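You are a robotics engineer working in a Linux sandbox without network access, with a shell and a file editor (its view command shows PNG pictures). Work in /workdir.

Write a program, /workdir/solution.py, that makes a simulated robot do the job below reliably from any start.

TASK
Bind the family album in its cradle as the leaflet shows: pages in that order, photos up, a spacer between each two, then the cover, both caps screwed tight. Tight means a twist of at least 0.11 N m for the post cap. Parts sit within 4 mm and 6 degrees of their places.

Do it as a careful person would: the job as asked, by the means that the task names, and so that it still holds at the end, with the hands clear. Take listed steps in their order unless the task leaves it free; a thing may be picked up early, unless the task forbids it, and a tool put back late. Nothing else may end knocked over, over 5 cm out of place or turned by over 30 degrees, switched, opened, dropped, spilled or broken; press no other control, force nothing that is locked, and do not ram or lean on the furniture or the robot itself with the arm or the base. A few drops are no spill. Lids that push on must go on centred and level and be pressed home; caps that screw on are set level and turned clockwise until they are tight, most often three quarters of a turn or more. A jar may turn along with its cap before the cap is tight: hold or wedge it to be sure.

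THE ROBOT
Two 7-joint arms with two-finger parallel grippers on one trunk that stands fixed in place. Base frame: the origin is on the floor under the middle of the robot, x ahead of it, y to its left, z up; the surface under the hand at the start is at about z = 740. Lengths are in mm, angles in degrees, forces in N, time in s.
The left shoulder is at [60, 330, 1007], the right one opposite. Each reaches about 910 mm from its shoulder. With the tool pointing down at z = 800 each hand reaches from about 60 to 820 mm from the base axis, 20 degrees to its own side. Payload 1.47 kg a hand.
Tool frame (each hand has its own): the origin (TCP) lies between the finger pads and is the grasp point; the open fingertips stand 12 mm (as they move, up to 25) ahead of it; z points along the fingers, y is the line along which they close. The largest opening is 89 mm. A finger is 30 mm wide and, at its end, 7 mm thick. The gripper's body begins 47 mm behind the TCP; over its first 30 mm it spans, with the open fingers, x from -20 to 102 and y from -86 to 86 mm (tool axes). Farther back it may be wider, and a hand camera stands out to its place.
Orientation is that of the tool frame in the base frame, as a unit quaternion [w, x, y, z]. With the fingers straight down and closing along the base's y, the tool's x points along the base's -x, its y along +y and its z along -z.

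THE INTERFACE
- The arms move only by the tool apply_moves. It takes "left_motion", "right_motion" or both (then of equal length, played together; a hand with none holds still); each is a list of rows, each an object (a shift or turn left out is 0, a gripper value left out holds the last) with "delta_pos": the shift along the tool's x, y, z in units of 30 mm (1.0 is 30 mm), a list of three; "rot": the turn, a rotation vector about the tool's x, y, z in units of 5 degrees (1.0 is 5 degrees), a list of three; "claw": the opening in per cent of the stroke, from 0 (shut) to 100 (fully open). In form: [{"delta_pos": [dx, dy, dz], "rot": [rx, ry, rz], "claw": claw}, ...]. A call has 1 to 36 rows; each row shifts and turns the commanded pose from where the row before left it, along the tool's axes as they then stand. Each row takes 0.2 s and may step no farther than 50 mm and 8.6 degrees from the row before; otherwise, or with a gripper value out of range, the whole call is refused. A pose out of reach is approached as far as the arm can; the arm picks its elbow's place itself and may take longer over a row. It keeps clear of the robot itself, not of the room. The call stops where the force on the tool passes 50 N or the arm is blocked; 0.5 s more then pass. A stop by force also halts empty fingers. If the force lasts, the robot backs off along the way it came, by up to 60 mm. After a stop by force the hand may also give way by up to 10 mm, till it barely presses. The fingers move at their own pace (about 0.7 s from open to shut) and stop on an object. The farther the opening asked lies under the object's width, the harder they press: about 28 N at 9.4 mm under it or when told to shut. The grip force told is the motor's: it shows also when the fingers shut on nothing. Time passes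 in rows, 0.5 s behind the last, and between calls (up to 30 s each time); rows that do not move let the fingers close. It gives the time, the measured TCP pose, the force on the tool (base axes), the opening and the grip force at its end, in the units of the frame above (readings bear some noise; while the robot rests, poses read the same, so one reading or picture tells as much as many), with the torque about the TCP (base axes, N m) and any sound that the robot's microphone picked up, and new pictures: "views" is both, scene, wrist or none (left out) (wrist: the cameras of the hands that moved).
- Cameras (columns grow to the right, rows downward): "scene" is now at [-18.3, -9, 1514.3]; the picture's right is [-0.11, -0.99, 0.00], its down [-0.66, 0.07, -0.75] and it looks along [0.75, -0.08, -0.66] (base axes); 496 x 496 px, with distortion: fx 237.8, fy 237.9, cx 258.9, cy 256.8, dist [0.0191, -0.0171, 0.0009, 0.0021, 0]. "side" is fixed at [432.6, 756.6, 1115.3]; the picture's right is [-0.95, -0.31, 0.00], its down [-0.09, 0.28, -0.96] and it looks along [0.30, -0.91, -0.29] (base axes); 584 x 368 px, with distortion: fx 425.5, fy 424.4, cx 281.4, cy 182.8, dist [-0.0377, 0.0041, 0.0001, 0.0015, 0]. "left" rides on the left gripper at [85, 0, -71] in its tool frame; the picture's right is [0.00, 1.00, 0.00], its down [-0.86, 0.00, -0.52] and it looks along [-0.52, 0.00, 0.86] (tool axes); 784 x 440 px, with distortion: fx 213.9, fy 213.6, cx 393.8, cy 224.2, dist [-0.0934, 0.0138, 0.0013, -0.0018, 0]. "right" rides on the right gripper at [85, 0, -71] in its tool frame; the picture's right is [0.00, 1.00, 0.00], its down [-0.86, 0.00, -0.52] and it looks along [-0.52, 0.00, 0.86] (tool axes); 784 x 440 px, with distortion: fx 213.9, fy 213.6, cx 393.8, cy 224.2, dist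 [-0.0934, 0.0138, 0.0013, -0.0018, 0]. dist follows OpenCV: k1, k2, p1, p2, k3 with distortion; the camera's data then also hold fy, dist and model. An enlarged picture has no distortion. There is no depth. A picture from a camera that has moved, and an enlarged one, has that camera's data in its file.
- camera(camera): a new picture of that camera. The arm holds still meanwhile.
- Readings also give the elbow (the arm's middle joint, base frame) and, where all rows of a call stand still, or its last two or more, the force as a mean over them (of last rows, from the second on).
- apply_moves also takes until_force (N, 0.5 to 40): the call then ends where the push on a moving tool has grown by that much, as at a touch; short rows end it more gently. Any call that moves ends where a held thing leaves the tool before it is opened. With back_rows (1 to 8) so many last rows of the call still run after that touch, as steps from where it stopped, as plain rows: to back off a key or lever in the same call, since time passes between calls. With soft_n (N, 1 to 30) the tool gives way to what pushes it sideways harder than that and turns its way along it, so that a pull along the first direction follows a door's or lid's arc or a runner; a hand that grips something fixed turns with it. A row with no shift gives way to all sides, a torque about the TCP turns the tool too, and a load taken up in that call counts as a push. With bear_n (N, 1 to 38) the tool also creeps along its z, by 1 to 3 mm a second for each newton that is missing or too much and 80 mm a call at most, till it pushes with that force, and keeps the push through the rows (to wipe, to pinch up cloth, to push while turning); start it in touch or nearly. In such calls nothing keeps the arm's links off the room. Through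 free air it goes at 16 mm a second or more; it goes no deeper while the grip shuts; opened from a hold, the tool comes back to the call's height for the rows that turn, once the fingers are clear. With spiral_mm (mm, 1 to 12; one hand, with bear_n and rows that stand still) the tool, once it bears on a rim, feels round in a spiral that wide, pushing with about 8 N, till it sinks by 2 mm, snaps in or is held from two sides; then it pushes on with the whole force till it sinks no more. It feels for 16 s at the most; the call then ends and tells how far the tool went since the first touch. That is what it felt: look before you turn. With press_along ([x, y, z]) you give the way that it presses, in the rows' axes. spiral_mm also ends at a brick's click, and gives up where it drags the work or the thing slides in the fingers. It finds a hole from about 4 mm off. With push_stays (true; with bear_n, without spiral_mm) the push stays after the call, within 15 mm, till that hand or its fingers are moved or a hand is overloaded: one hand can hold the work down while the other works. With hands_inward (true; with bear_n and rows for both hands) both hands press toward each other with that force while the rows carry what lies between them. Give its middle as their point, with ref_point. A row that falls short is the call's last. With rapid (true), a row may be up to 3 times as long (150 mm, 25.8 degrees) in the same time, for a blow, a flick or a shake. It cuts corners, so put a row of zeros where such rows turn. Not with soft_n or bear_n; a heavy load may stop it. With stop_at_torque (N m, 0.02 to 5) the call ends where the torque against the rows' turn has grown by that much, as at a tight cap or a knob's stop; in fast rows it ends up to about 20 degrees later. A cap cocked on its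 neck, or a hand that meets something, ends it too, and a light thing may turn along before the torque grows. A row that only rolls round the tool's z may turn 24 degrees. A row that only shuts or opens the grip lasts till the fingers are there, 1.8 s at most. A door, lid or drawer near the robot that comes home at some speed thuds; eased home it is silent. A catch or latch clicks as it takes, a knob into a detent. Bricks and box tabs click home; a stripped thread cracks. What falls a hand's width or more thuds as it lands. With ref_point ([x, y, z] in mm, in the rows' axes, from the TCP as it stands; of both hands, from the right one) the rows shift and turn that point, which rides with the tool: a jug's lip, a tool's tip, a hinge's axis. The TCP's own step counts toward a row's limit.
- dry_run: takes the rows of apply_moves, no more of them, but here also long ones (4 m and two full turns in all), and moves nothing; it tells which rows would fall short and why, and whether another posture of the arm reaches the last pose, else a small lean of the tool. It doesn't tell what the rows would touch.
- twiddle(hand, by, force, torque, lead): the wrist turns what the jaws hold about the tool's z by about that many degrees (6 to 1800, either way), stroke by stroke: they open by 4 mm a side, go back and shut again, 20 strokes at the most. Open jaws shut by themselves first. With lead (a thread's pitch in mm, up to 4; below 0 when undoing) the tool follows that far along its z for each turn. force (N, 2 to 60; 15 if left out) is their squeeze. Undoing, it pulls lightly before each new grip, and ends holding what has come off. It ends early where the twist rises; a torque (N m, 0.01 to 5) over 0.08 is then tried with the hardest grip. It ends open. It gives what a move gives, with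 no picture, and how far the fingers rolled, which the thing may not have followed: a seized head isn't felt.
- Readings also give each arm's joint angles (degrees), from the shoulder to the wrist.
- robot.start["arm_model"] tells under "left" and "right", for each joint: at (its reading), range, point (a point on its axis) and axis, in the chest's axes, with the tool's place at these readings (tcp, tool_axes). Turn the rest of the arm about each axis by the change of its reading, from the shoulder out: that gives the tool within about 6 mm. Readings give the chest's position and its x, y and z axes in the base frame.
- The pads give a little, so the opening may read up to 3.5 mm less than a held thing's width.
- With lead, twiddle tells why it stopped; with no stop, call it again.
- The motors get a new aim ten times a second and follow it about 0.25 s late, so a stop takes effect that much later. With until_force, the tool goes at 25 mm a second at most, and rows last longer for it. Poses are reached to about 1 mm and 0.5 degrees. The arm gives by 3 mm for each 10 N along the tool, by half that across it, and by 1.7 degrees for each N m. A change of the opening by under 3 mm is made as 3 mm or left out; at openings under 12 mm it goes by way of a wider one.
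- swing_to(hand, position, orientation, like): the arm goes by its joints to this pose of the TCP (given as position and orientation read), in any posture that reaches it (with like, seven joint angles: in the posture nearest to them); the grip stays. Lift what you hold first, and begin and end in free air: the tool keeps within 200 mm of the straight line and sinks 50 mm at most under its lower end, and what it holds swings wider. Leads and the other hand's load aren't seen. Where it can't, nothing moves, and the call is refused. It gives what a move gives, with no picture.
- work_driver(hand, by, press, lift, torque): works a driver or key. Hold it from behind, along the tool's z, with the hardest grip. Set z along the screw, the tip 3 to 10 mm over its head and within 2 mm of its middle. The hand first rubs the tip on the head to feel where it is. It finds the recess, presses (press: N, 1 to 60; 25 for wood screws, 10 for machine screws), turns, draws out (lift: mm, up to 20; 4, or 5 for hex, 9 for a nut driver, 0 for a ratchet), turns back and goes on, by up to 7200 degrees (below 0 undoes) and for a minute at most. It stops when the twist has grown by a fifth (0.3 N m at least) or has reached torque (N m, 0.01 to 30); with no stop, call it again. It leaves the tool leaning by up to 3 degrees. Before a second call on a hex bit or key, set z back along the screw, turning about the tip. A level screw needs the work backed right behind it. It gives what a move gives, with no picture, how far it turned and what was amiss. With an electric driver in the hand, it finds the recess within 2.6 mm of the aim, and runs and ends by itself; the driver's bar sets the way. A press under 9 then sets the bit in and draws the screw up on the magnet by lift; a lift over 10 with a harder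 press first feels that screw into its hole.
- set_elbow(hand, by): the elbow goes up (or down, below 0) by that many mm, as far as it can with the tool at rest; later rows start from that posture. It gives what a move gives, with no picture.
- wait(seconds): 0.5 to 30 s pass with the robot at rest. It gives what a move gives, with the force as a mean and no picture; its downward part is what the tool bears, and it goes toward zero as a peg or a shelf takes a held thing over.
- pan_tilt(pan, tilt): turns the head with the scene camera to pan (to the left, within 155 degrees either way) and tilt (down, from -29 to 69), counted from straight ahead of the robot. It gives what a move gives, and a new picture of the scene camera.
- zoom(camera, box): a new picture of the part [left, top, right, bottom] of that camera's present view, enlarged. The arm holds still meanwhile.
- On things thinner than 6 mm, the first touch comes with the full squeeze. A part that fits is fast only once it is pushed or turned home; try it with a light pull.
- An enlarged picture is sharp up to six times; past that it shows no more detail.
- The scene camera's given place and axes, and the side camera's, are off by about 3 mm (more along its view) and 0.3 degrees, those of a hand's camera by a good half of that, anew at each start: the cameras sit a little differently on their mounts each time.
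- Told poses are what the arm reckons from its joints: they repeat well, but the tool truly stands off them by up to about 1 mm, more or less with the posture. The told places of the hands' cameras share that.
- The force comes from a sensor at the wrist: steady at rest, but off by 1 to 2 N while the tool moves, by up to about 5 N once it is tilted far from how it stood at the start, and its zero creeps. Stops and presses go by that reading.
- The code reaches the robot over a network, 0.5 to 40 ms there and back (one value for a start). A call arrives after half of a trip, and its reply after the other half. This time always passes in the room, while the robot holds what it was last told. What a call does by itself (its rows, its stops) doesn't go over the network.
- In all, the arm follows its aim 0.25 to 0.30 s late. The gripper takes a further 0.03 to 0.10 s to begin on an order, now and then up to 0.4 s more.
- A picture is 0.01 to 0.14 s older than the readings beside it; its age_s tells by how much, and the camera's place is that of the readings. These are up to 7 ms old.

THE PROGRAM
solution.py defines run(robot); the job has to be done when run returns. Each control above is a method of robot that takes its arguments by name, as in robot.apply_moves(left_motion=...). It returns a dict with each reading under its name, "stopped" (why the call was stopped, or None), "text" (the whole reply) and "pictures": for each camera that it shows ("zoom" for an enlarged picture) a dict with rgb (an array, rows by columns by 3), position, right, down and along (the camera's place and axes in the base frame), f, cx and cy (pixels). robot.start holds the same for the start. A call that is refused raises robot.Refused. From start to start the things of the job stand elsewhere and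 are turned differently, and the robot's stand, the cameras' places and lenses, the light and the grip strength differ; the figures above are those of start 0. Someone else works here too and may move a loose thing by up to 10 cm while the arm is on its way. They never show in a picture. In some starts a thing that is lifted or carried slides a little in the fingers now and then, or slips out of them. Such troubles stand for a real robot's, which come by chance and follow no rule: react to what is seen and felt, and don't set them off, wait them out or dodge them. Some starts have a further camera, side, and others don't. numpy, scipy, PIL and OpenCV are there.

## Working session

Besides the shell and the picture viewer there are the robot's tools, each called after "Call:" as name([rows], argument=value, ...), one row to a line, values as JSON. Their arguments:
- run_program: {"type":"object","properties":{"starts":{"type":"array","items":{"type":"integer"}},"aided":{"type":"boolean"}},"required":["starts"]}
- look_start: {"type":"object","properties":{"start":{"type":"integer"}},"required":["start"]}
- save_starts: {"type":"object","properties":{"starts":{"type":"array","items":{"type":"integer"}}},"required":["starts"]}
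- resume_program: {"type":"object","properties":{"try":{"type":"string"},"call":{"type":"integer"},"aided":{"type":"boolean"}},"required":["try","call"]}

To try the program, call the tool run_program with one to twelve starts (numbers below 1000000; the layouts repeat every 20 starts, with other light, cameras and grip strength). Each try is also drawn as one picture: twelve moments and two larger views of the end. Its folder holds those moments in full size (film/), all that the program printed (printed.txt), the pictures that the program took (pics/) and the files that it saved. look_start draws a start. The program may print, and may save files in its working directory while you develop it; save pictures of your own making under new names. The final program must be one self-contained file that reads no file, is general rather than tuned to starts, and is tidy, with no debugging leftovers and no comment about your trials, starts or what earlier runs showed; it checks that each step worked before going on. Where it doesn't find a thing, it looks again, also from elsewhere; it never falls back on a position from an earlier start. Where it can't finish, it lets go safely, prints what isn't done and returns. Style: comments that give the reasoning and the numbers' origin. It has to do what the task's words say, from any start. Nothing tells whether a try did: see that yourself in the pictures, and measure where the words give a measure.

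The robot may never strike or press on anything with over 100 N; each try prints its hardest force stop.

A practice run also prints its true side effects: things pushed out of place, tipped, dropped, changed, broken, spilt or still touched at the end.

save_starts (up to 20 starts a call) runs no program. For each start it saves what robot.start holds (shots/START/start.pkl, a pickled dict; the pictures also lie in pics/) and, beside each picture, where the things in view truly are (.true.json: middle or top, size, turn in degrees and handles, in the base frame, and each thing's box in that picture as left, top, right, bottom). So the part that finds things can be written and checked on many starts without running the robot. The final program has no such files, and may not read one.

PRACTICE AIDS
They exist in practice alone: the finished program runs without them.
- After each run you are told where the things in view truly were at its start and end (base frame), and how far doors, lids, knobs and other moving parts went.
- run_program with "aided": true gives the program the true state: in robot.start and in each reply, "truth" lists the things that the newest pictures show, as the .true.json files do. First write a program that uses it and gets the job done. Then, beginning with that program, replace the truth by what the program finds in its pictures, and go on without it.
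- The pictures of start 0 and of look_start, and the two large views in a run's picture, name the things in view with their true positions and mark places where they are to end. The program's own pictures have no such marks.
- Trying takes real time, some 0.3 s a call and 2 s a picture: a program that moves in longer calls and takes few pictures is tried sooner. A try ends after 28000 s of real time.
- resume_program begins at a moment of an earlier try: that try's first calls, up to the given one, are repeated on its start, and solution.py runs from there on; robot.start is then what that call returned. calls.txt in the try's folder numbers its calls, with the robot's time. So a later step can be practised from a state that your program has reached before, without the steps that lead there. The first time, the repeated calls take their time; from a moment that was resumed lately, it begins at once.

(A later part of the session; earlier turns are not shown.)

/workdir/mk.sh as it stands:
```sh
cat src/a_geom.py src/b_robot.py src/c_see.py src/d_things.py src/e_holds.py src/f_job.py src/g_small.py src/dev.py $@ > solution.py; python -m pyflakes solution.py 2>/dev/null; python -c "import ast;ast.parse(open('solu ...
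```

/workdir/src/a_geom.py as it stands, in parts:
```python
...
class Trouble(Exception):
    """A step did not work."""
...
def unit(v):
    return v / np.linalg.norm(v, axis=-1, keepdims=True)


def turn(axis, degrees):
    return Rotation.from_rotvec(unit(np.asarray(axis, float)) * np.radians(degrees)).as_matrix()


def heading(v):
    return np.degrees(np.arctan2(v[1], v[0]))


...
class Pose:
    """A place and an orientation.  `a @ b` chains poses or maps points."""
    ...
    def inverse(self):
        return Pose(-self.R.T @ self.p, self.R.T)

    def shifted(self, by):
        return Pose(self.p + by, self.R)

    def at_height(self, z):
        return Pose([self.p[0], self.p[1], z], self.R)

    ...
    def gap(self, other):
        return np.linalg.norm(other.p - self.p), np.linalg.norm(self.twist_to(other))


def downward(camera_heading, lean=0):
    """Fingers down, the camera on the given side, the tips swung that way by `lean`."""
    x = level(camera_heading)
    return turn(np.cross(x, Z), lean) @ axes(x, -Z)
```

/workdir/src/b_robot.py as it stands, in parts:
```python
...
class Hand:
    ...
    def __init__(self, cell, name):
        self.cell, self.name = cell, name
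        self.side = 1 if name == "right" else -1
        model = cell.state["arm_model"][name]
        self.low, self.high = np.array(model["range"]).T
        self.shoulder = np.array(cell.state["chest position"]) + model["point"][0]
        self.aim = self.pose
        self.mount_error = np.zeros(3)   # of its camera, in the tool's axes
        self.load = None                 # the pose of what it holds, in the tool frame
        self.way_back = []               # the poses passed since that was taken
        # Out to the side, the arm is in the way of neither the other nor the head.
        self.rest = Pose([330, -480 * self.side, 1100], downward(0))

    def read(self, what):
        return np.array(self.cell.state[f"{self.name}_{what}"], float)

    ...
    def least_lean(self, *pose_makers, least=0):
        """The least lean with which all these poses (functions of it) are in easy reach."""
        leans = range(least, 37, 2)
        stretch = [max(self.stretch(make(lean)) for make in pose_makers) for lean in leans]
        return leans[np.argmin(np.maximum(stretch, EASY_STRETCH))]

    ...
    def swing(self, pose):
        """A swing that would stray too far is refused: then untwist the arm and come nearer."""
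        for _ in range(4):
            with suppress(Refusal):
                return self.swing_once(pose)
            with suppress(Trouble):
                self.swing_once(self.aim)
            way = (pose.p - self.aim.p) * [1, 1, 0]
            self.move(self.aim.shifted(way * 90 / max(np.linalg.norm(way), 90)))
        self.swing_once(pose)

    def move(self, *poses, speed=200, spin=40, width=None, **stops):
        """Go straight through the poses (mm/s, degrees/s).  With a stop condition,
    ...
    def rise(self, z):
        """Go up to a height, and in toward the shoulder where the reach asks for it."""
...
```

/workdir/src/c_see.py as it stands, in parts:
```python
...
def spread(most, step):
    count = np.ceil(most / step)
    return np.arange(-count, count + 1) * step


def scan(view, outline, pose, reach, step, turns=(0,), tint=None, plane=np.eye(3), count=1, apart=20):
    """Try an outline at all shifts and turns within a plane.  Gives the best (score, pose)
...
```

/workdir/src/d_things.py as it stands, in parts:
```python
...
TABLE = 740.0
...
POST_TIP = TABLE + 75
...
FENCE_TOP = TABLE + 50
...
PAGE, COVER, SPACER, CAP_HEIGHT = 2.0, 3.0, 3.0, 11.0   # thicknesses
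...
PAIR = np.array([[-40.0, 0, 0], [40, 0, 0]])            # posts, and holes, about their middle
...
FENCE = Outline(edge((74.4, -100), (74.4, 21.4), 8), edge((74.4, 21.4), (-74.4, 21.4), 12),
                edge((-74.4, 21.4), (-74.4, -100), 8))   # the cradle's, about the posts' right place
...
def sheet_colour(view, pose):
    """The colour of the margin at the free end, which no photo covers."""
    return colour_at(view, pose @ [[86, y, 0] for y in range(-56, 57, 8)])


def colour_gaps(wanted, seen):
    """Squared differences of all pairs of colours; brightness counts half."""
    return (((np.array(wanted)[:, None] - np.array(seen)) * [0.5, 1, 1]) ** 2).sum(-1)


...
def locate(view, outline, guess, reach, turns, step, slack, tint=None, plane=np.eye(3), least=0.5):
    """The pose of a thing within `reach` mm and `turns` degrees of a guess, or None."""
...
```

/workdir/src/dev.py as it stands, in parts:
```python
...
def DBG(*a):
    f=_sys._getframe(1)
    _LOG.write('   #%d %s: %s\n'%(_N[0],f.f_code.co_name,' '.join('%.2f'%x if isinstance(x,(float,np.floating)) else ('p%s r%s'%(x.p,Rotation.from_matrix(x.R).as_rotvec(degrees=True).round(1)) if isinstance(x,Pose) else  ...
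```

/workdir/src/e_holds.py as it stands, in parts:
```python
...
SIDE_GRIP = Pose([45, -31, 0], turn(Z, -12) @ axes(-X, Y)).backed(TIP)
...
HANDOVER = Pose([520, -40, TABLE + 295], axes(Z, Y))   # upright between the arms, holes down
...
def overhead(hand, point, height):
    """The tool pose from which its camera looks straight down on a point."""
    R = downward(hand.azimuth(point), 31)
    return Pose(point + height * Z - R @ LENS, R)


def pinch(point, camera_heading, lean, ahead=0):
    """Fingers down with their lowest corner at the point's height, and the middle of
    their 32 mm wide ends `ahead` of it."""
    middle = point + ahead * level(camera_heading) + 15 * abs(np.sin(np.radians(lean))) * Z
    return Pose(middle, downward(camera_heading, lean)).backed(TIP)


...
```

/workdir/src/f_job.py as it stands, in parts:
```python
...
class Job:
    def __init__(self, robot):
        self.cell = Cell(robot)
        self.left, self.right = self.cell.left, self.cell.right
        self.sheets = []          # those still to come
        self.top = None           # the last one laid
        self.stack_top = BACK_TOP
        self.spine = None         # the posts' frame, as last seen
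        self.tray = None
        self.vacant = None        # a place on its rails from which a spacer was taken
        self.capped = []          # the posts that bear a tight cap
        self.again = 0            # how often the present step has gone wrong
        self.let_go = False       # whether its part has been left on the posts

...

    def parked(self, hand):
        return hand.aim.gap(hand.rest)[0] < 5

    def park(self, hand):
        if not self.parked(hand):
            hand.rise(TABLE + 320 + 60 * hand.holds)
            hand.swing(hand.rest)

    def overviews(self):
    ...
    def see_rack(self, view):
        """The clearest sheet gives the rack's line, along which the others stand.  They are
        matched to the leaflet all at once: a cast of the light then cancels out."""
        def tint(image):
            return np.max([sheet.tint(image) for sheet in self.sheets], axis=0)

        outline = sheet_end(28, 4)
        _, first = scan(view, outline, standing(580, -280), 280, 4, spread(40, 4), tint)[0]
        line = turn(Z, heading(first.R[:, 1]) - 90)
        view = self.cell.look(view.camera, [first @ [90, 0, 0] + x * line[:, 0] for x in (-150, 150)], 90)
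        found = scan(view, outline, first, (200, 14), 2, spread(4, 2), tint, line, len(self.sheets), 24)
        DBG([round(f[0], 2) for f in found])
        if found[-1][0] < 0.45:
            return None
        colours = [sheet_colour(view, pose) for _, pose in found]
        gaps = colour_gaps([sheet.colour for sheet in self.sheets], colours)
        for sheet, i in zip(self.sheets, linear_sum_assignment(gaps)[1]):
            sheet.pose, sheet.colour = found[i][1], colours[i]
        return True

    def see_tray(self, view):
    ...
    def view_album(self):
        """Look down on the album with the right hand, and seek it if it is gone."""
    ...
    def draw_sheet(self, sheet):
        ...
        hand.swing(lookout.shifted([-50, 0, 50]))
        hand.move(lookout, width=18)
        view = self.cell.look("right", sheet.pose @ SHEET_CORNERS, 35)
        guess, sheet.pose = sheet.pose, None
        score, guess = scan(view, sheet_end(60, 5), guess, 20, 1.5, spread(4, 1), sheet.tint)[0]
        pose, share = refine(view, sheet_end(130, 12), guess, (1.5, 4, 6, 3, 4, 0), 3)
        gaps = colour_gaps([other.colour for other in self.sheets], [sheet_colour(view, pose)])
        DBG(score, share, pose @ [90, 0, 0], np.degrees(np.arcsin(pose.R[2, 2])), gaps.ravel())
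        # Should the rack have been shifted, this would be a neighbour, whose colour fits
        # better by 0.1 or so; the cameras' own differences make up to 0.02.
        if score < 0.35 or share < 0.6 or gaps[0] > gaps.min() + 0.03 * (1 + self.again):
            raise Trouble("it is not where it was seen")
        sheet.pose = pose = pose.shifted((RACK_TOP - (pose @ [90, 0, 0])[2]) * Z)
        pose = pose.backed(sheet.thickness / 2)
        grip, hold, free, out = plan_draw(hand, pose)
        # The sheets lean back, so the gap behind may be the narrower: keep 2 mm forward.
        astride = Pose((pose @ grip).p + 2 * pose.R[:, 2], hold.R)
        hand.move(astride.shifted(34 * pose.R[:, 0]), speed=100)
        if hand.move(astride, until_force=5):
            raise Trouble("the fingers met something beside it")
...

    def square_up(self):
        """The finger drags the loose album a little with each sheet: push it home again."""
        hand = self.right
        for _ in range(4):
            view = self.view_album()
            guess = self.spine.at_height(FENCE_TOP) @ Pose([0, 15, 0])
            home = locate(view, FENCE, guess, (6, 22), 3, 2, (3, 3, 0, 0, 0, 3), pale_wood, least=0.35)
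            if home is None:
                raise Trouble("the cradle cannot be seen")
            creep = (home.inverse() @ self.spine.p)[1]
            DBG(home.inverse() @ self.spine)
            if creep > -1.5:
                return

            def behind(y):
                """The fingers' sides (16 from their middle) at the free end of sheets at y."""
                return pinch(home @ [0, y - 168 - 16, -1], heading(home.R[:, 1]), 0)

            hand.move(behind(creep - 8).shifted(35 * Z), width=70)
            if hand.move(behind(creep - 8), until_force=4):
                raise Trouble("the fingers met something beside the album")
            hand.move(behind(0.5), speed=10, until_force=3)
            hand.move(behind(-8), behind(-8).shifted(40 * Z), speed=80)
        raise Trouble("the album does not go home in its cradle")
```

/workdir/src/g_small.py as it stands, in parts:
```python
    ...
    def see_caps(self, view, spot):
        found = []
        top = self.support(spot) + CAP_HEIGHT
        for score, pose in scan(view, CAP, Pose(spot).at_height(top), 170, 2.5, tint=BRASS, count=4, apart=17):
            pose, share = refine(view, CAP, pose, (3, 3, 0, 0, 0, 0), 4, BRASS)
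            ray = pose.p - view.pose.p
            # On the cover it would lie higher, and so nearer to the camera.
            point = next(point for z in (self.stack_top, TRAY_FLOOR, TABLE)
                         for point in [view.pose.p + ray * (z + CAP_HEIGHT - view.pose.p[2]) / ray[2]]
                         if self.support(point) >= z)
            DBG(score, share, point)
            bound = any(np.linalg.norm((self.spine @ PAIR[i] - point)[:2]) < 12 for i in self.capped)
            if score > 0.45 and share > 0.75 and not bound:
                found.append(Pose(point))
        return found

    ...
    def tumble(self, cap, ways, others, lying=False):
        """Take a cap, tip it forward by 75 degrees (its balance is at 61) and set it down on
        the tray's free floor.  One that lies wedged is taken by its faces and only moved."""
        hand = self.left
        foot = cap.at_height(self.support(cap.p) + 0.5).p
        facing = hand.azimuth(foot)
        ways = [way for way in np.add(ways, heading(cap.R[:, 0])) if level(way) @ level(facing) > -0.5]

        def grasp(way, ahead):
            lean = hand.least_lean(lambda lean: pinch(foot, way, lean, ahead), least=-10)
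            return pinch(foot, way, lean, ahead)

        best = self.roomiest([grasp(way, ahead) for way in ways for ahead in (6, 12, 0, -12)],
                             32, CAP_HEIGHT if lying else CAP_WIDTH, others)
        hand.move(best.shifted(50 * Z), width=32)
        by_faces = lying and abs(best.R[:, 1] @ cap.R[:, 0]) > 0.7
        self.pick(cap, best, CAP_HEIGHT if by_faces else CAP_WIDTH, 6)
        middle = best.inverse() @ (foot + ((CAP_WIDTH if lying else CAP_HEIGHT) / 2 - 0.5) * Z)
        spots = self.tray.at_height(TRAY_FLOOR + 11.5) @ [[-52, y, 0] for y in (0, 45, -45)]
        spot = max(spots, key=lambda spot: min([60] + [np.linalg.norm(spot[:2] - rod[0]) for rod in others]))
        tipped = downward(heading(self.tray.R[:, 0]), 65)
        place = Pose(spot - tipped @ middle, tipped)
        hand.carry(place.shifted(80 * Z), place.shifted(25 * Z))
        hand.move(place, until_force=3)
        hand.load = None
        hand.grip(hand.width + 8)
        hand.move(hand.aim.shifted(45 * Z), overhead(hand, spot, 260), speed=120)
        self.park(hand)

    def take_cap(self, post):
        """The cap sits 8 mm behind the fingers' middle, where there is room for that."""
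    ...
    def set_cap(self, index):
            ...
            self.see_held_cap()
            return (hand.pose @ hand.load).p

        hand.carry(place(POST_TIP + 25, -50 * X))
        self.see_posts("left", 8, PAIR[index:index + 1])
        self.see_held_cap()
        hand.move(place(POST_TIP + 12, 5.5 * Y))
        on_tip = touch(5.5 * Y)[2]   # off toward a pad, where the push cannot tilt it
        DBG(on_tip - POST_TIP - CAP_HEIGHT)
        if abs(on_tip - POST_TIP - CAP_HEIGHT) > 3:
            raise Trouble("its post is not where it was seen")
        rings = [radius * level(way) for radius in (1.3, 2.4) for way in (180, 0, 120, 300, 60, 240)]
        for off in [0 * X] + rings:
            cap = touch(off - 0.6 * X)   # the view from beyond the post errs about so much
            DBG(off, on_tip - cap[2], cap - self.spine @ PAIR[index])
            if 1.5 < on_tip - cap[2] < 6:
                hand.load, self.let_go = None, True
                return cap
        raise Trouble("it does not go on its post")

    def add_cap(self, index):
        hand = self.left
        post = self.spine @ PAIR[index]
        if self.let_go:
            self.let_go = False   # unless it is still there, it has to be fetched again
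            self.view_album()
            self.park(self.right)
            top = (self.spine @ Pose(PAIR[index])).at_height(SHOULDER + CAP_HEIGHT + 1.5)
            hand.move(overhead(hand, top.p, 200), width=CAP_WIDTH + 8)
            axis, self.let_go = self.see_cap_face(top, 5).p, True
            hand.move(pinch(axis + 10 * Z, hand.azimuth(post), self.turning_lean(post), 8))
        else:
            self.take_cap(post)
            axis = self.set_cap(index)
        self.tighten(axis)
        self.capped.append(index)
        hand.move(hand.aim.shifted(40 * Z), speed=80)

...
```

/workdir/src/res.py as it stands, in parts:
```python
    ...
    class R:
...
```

```bash
cd /workdir && python - <<'E'
s=open('src/f_job.py').read()
def rep(a,b):
    global s
    assert s.count(a)==1,(s.count(a),a)
    s=s.replace(a,b)

# rest with a sheet
rep('''    def parked(self, hand):
        return hand.aim.gap(hand.rest)[0] < 5

    def park(self, hand):
        if not self.parked(hand):
            hand.rise(TABLE + 320 + 60 * hand.holds)
            hand.swing(hand.rest)
''','''    def rest(self, hand):
        """Out to the side, an arm is in the way of neither the other nor the head.
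        A swing does not tip a load, so the left hand stays level with a sheet."""
        if hand is self.left and self.sheet_passed:
            return Pose([430, 560, TABLE + 380], turn(Z, 50) @ (HANDOVER @ SIDE_GRIP).R)
        return Pose([330, -480 * hand.side, TABLE + 360], downward(0))

    def parked(self, hand):
        return hand.aim.gap(self.rest(hand))[0] < 5

    def park(self, hand):
        if not self.parked(hand):
            hand.rise(TABLE + 320 + 60 * hand.holds)
            hand.swing(self.rest(hand))
''')

rep('''        found = scan(view, outline, first, (200, 14), 2, spread(4, 2), tint, line, len(self.sheets), 24)
        DBG([round(f[0], 2) for f in found])
        if found[-1][0] < 0.45:
            return None
        colours = [sheet_colour(view, pose) for _, pose in found]
        gaps = colour_gaps([sheet.colour for sheet in self.sheets], colours)
        for sheet, i in zip(self.sheets, linear_sum_assignment(gaps)[1]):
            sheet.pose, sheet.colour = found[i][1], colours[i]
        return True
''','''        # A photo's edge may outscore a dark sheet, so some spare outlines take part.
        scores, poses = zip(*scan(view, outline, first, (200, 14), 2, spread(4, 2), tint, line,
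                                  len(self.sheets) + 3, 24))
        gaps = colour_gaps([sheet.colour for sheet in self.sheets], [sheet_colour(view, pose) for pose in poses])
        matches = linear_sum_assignment(gaps - scores)[1]
        DBG([(round(scores[i], 2), round(gaps[k, i], 2)) for k, i in enumerate(matches)])
        if min(scores[i] for i in matches) < 0.45:
            return None
        for sheet, i in zip(self.sheets, matches):
            sheet.pose = poses[i]
        return True
''')
rep('''        # Should the rack have been shifted, this would be a neighbour, whose colour fits
        # better by 0.1 or so; the cameras' own differences make up to 0.02.
        if score < 0.35 or share < 0.6 or gaps[0] > gaps.min() + 0.03 * (1 + self.again):
''','''        # Should the rack have been shifted, this would be a neighbour, whose colour fits
        # better by 0.06 or more; the cameras' own differences make up to 0.02.
        if score < 0.35 or share < 0.6 or gaps[0] > gaps.min() + 0.02 + 0.004 * self.again:
''')

old=s[s.index('    def square_up(self):'):]
rep(old,'''    def nudge(self, hand, start, end, facing):
        """Push the album with the sides of the open fingers, 16 mm from their middle."""
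        def beside(point, lean):
            return pinch(point - 16 * unit(end - start), facing, lean)

        lean = hand.least_lean(lambda lean: beside(start, lean))
        hand.move(beside(start, lean).shifted(45 * Z), width=70)
        if hand.move(beside(start, lean), until_force=4):
            raise Trouble("the fingers met something beside the album")
        hand.move(beside(end, lean), speed=10, until_force=3)
        hand.move(beside(start, lean), beside(start, lean).shifted(45 * Z), speed=80)

    def square_up(self):
        """The finger drags the loose album a little with each sheet: push it home again."""
        for _ in range(4):
            view = self.view_album()
            guess = self.spine.at_height(FENCE_TOP) @ Pose([0, 15, 0])
            home = locate(view, FENCE, guess, (6, 22), 3, 2, (3, 3, 0, 0, 0, 3), pale_wood, least=0.35)
            if home is None:
                raise Trouble("the cradle cannot be seen")
            creep = (home.inverse() @ self.spine.p)[1]
            DBG(home.inverse() @ self.spine)
            if creep > -1.5:
                return
            # The sheets' free ends lie 168 mm from the posts.
            self.nudge(self.right, *(home @ [[0, y - 168, -1] for y in (creep - 8, 0.5)]), heading(home.R[:, 1]))
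        raise Trouble("the album does not go home in its cradle")

    def push_off_fence(self, side):
        """One side of the album rides on the cradle's fence: push it in, just over the fence."""
        self.view_album()
        self.park(self.right)
        path = self.spine.at_height(FENCE_TOP + 2) @ [[side * (65 + x), -40, 0] for x in (14, -4)]
        self.left.move(overhead(self.left, self.spine.p, 260))
        self.nudge(self.left, *path, heading(self.spine.R[:, 0]))
''')
rep('''        self.again = 0            # how''','''        self.riding = 0           # the album's side that stands too high: -1 near, 1 far
        self.again = 0            # how''')
open('src/f_job.py','w').write(s)

s=open('src/b_robot.py').read()
rep('''        # Out to the side, the arm is in the way of neither the other nor the head.
        self.rest = Pose([330, -480 * self.side, 1100], downward(0))
''','')
rep('for _ in range(4):\n            with suppress(Refusal)','for _ in range(3):\n            with suppress(Refusal)')
open('src/b_robot.py','w').write(s)

s=open('src/g_small.py').read()
rep('''        DBG(on_tip - POST_TIP - CAP_HEIGHT)
        if abs(on_tip - POST_TIP - CAP_HEIGHT) > 3:
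            raise Trouble("its post is not where it was seen")
''','''        high = on_tip - POST_TIP - CAP_HEIGHT
        DBG(high)
        if abs(high) > 3:
            self.riding = np.sign(PAIR[index, 0]) * (high > 0)
            raise Trouble(f"its post was felt {high:+.0f} mm off the right height")
''')
rep('''        else:
            self.take_cap(post)
''','''        else:
            if self.riding:
                side, self.riding = self.riding, 0
                self.push_off_fence(side)
            self.take_cap(post)
''')
rep('share > 0.75 and not bound','share > 0.65 and not bound')
rep('''        tipped = downward(heading(self.tray.R[:, 0]), 65)
''','''        tipped = downward(heading(self.tray.R[:, 0]), 65)
''')
open('src/g_small.py','w').write(s)
E
grep -n "\.rest" src/[a-g]_*.py | grep -v e_job; grep -n -B12 -A12 "tumble" runs/037*/log.txt | grep -E "tumble|TROUBLE|find_upright" | cut -c1-230
```

```text
src/f_job.py:78:        return hand.aim.gap(self.rest(hand))[0] < 5
src/f_job.py:83:            hand.swing(self.rest(hand))
runs/037_start210/log.txt-514-426 t637 l find_parts:1142<find_upright_cap:1289 p[482.1, 325.4, 911.2] q[-8, -19, 12, 160, 14, 8, -9] F[0.7, -0.6, 0.5] T[0.07, 0.13, 0.05] w88.7 g0   
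runs/037_start210/log.txt-520-428 t639 l find_upright_cap:1291<take_cap:1339 p[515.5, 270.0, 851.9] q[-5, 0, 15, 155, 12, -6, -9] F[0.7, -0.6, 0.9] T[0.08, 0.17, 0.04] w88.7 g0   
runs/037_start210/log.txt-521-   #84 find_upright_cap: 0.35 0.67 0.81 p[551.89 266.11 756.  ] r[0. 0. 0.] p[549.19 269.11 756.  ] r[  0.   0. -70.]
runs/037_start210/log.txt:522:430 t641 l tumble:1321<find_upright_cap:1300 p[542.8, 266.4, 823.5] q[-9, 21, 15, 115, 0, 54, 26] F[0.7, -0.5, 0.9] T[0.08, 0.08, -0.01] w31.5 g0   
runs/037_start210/log.txt:523:431 t642 l pick:1163<tumble:1323 p[543.2, 265.0, 786.6] q[-8, 25, 15, 116, -2, 49, 27] F[0.9, -0.6, 1.1] T[0.1, 0.11, -0.02] w31.5 g0   
runs/037_start210/log.txt:524:432 t644 l pick:1164<tumble:1323 p[543.2, 265.2, 781.1] q[-8, 26, 14, 116, -2, 48, 27] F[1.1, -0.7, 1.3] T[0.11, 0.11, -0.02] w31.5 g0  stopped in row 1 (left hand): the force on the tool changed by a
runs/037_start210/log.txt:525:433 t644 l pick:1165<tumble:1323 p[542.9, 265.2, 781.3] q[-8, 26, 14, 116, -2, 48, 27] F[1.0, -0.7, 0.8] T[0.11, 0.13, -0.02] w31.5 g0   
runs/037_start210/log.txt-527-   #84 attempt: TROUBLE the near cap the fingers met something beside it
runs/037_start210/log.txt-544-447 t666 l find_parts:1142<find_upright_cap:1289 p[483.0, 326.4, 910.0] q[-16, -19, 22, 159, 28, 9, -20] F[0.7, -1.0, 0.6] T[0.1, 0.14, 0.08] w88.7 g0   
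runs/037_start210/log.txt-550-449 t667 l find_upright_cap:1291<take_cap:1339 p[515.2, 271.1, 851.4] q[-14, 0, 26, 154, 21, -6, -17] F[0.7, -0.4, 0.7] T[0.05, 0.17, 0.01] w88.7 g0   
runs/037_start210/log.txt-551-   #88 find_upright_cap: 0.35 0.68 0.77 p[551.8  266.09 756.  ] r[0. 0. 0.] p[548.8  268.39 756.  ] r[  0.   0. -70.]
runs/037_start210/log.txt:552:451 t670 l tumble:1321<find_upright_cap:1300 p[540.7, 265.8, 822.5] q[-13, 21, 20, 115, -3, 54, 28] F[0.8, -0.5, 0.9] T[0.09, 0.1, -0.02] w31.9 g0   
runs/037_start210/log.txt:553:452 t671 l pick:1163<tumble:1323 p[540.7, 265.8, 786.2] q[-12, 25, 19, 116, -4, 49, 29] F[0.9, -0.7, 1.0] T[0.12, 0.11, -0.02] w31.9 g0   
runs/037_start210/log.txt:554:453 t672 l pick:1164<tumble:1323 p[540.7, 265.4, 772.6] q[-12, 27, 18, 116, -5, 47, 29] F[0.9, -0.7, 1.1] T[0.11, 0.1, -0.02] w31.9 g0   
runs/037_start210/log.txt:556:454 t674 l pick:1170<tumble:1323 p[540.7, 265.4, 772.3] q[-12, 27, 18, 116, -5, 47, 29] F[0.7, -0.6, 0.9] T[0.1, 0.09, -0.01] w11.2 g28   
runs/037_start210/log.txt:559:457 t678 l carry:249<tumble:1329 p[448.3, 329.9, 778.5] q[-41, 62, 29, 163, -14, -95, -37] F[1.0, -0.2, 0.6] T[0.02, 0.18, 0.01] w11.2 g27   
runs/037_start210/log.txt:560:458 t680 l tumble:1330<find_upright_cap:1300 p[447.9, 329.5, 768.5] q[-44, 66, 30, 162, -16, -95, -41] F[0.7, -0.5, 1.2] T[0.01, 0.17, 0.03] w11.2 g28  stopped in row 1 (left hand): the force on the t
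runs/037_start210/log.txt:561:459 t681 l tumble:1332<find_upright_cap:1300 p[447.9, 329.5, 768.6] q[-44, 66, 30, 162, -16, -95, -41] F[0.9, -0.3, 1.2] T[0.02, 0.15, 0.03] w19.2 g0   
runs/037_start210/log.txt:562:460 t682 l tumble:1333<find_upright_cap:1300 p[445.1, 329.8, 833.0] q[-50, 37, 45, 173, 2, -77, -28] F[0.7, -0.4, 0.6] T[0.04, 0.14, 0.05] w19.2 g0   
runs/037_start210/log.txt-563-   #88 attempt: TROUBLE the near cap the left hand did not get to [431. 329. 912.]: 80 mm and 28 degrees short
runs/037_start210/log.txt-574-471 t706 l find_parts:1142<find_upright_cap:1289 p[529.6, 115.9, 963.2] q[-12, -9, 37, 138, 14, 18, -11] F[0.6, -0.6, 0.9] T[0.11, 0.15, 0.02] w88.7 g0   
runs/037_start210/log.txt-580-474 t709 l find_parts:1142<find_upright_cap:1289 p[482.9, 325.8, 910.4] q[-15, -19, 20, 159, 24, 9, -18] F[0.8, -0.7, 0.7] T[0.08, 0.16, 0.06] w88.7 g0   
runs/037_start210/log.txt-586-476 t711 l find_upright_cap:1291<take_cap:1339 p[404.8, 331.9, 851.9] q[2, -23, 9, 176, 34, -4, -23] F[0.9, -0.8, 1.1] T[0.09, 0.22, 0.06] w88.7 g0   
runs/037_start210/log.txt-587-   #92 find_upright_cap: 0.35 0.76 0.70 p[442.51 333.24 756.  ] r[0. 0. 0.] p[441.81 329.54 756.  ] r[ 0.  0. 85.]
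runs/037_start210/log.txt:588:478 t713 l tumble:1321<find_upright_cap:1300 p[452.2, 327.9, 821.4] q[-32, 7, 33, 134, -6, 50, 0] F[1.1, -0.9, 0.6] T[0.12, 0.11, -0.01] w31.5 g0   
runs/037_start210/log.txt:589:479 t714 l pick:1163<tumble:1323 p[452.1, 328.4, 785.2] q[-31, 13, 31, 135, -11, 44, 4] F[0.7, -0.8, 0.8] T[0.11, 0.08, -0.01] w31.5 g0   
runs/037_start210/log.txt:590:480 t715 l pick:1164<tumble:1323 p[452.3, 328.7, 771.7] q[-30, 15, 30, 136, -13, 42, 5] F[0.8, -0.7, 1.0] T[0.11, 0.1, -0.01] w31.5 g0   
runs/037_start210/log.txt:592:481 t716 l pick:1170<tumble:1323 p[452.4, 328.6, 772.1] q[-30, 15, 30, 135, -13, 42, 5] F[0.6, -1.3, 2.0] T[0.1, 0.09, -0.01] w10.8 g28   
runs/037_start210/log.txt:595:484 t722 l carry:249<tumble:1329 p[454.0, 330.2, 796.3] q[-21, 49, 14, 164, -9, -95, -17] F[0.5, 0.1, 0.5] T[0.01, 0.15, 0.01] w10.8 g28   
runs/037_start210/log.txt:596:485 t723 l tumble:1330<find_upright_cap:1300 p[454.6, 330.3, 770.9] q[-38, 62, 28, 161, -13, -94, -36] F[0.7, -0.6, 0.5] T[0.04, 0.17, 0.06] w10.8 g28   
runs/037_start210/log.txt:597:486 t724 l tumble:1332<find_upright_cap:1300 p[454.5, 330.3, 770.9] q[-38, 62, 28, 161, -13, -94, -35] F[0.6, -0.6, 0.6] T[0.03, 0.15, 0.07] w18.4 g0   
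runs/037_start210/log.txt:598:487 t726 l tumble:1333<find_upright_cap:1300 p[448.1, 329.5, 838.1] q[-46, 29, 43, 174, 3, -71, -22] F[0.9, -0.6, 0.6] T[0.04, 0.16, 0.06] w18.4 g0   
runs/037_start210/log.txt-599-   #92 attempt: TROUBLE the near cap the left hand did not get to [432. 329. 912.]: 76 mm and 26 degrees short
runs/037_start210/log.txt-610-498 t752 l find_parts:1142<find_upright_cap:1289 p[528.7, 114.2, 963.8] q[-12, -9, 37, 138, 14, 18, -10] F[0.9, -0.7, 0.8] T[0.1, 0.19, 0.02] w88.7 g0   
runs/037_start210/log.txt-638-516 t768 l find_parts:1142<find_upright_cap:1289 p[396.2, 229.9, 895.1] q[7, -35, 18, 173, 30, 11, -20] F[0.7, -0.7, 0.4] T[0.09, 0.15, 0.04] w88.7 g0   
runs/037_start210/log.txt-644-518 t769 l find_upright_cap:1291<take_cap:1339 p[427.4, 330.8, 851.5] q[4, -17, 4, 171, 32, -6, -23] F[0.4, -0.7, 0.8] T[0.1, 0.13, 0.07] w88.7 g0   
runs/037_start210/log.txt-645-   #101 find_upright_cap: 0.36 0.75 0.67 p[462.57 325.64 756.  ] r[0. 0. 0.] p[462.97 329.54 756.  ] r[ 0.  0. 85.]
runs/037_start210/log.txt:646:520 t772 l tumble:1321<find_upright_cap:1300 p[463.9, 339.3, 821.4] q[-54, 5, 48, 140, 10, 39, 72] F[0.5, -1.0, 0.5] T[0.14, 0.08, -0.01] w31.5 g0   
runs/037_start210/log.txt:647:521 t773 l pick:1163<tumble:1323 p[464.0, 339.6, 785.7] q[-51, 12, 45, 141, 2, 32, 77] F[0.7, -1.0, 0.8] T[0.17, 0.11, -0.02] w31.5 g0   
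runs/037_start210/log.txt:648:522 t774 l pick:1164<tumble:1323 p[463.8, 339.7, 771.7] q[-52, 15, 45, 141, -2, 30, 80] F[1.0, -0.7, 0.8] T[0.13, 0.15, -0.02] w31.5 g0   
runs/037_start210/log.txt:650:523 t775 l pick:1170<tumble:1323 p[464.1, 339.4, 772.3] q[-52, 15, 45, 141, -2, 30, 80] F[1.2, -0.9, 2.5] T[0.14, 0.14, -0.01] w19.6 g28   
runs/037_start210/log.txt:653:526 t781 l carry:249<tumble:1329 p[452.4, 325.9, 795.7] q[-33, 54, 26, 164, -7, -95, -28] F[0.7, -0.9, 0.1] T[0.05, 0.12, 0.12] w19.2 g28   
runs/037_start210/log.txt:654:527 t783 l tumble:1330<find_upright_cap:1300 p[452.7, 326.6, 770.5] q[-46, 67, 35, 162, -12, -94, -45] F[0.8, -0.5, 0.4] T[0.02, 0.16, 0.06] w19.2 g28   
runs/037_start210/log.txt:655:528 t784 l tumble:1332<find_upright_cap:1300 p[452.7, 326.6, 770.6] q[-46, 67, 35, 162, -12, -94, -45] F[0.8, -0.6, 0.7] T[0.02, 0.17, 0.06] w27.6 g0   
runs/037_start210/log.txt:656:529 t785 l tumble:1333<find_upright_cap:1300 p[448.9, 326.5, 830.0] q[-53, 45, 50, 172, 5, -81, -37] F[0.9, -0.5, 0.6] T[0.04, 0.18, 0.08] w27.6 g0   
runs/037_start210/log.txt-657-   #101 attempt: TROUBLE the near cap the left hand did not get to [430. 326. 912.]: 84 mm and 29 degrees short
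runs/037_start210/log.txt-668-540 t810 l find_parts:1142<find_upright_cap:1289 p[528.8, 115.2, 963.0] q[-12, -9, 37, 138, 15, 18, -11] F[0.7, -1.0, 0.9] T[0.15, 0.17, 0.05] w88.3 g0   
```

```bash
cd /workdir && python - <<'E'
def rep(a,b):
    global s
    assert s.count(a)==1,(s.count(a),a)
    s=s.replace(a,b)
s=open('src/g_small.py').read()
rep('''        tipped = downward(heading(self.tray.R[:, 0]), 65)
''','''        along = heading(self.tray.R[:, 0])
        tipped = downward(along + 90) if by_faces else downward(along, 65)
''')
rep('''hand.move(hand.aim.shifted(45 * Z), overhead(hand, spot, 260), speed=120)''',
    '''hand.move(hand.aim.shifted(45 * Z), pinch(spot + 130 * Z, along, 10), speed=120)''')
rep('''One that lies wedged is taken by its faces and only moved."""''','''One that lies wedged is taken by its faces and only moved there."""''')
open('src/g_small.py','w').write(s)
E
sh mk.sh; python -c "import ast;ast.parse(open('solution.py').read())"; python -m pyflakes solution.py 2>&1 | head
```

```text
python3.13: No module named pyflakes
```

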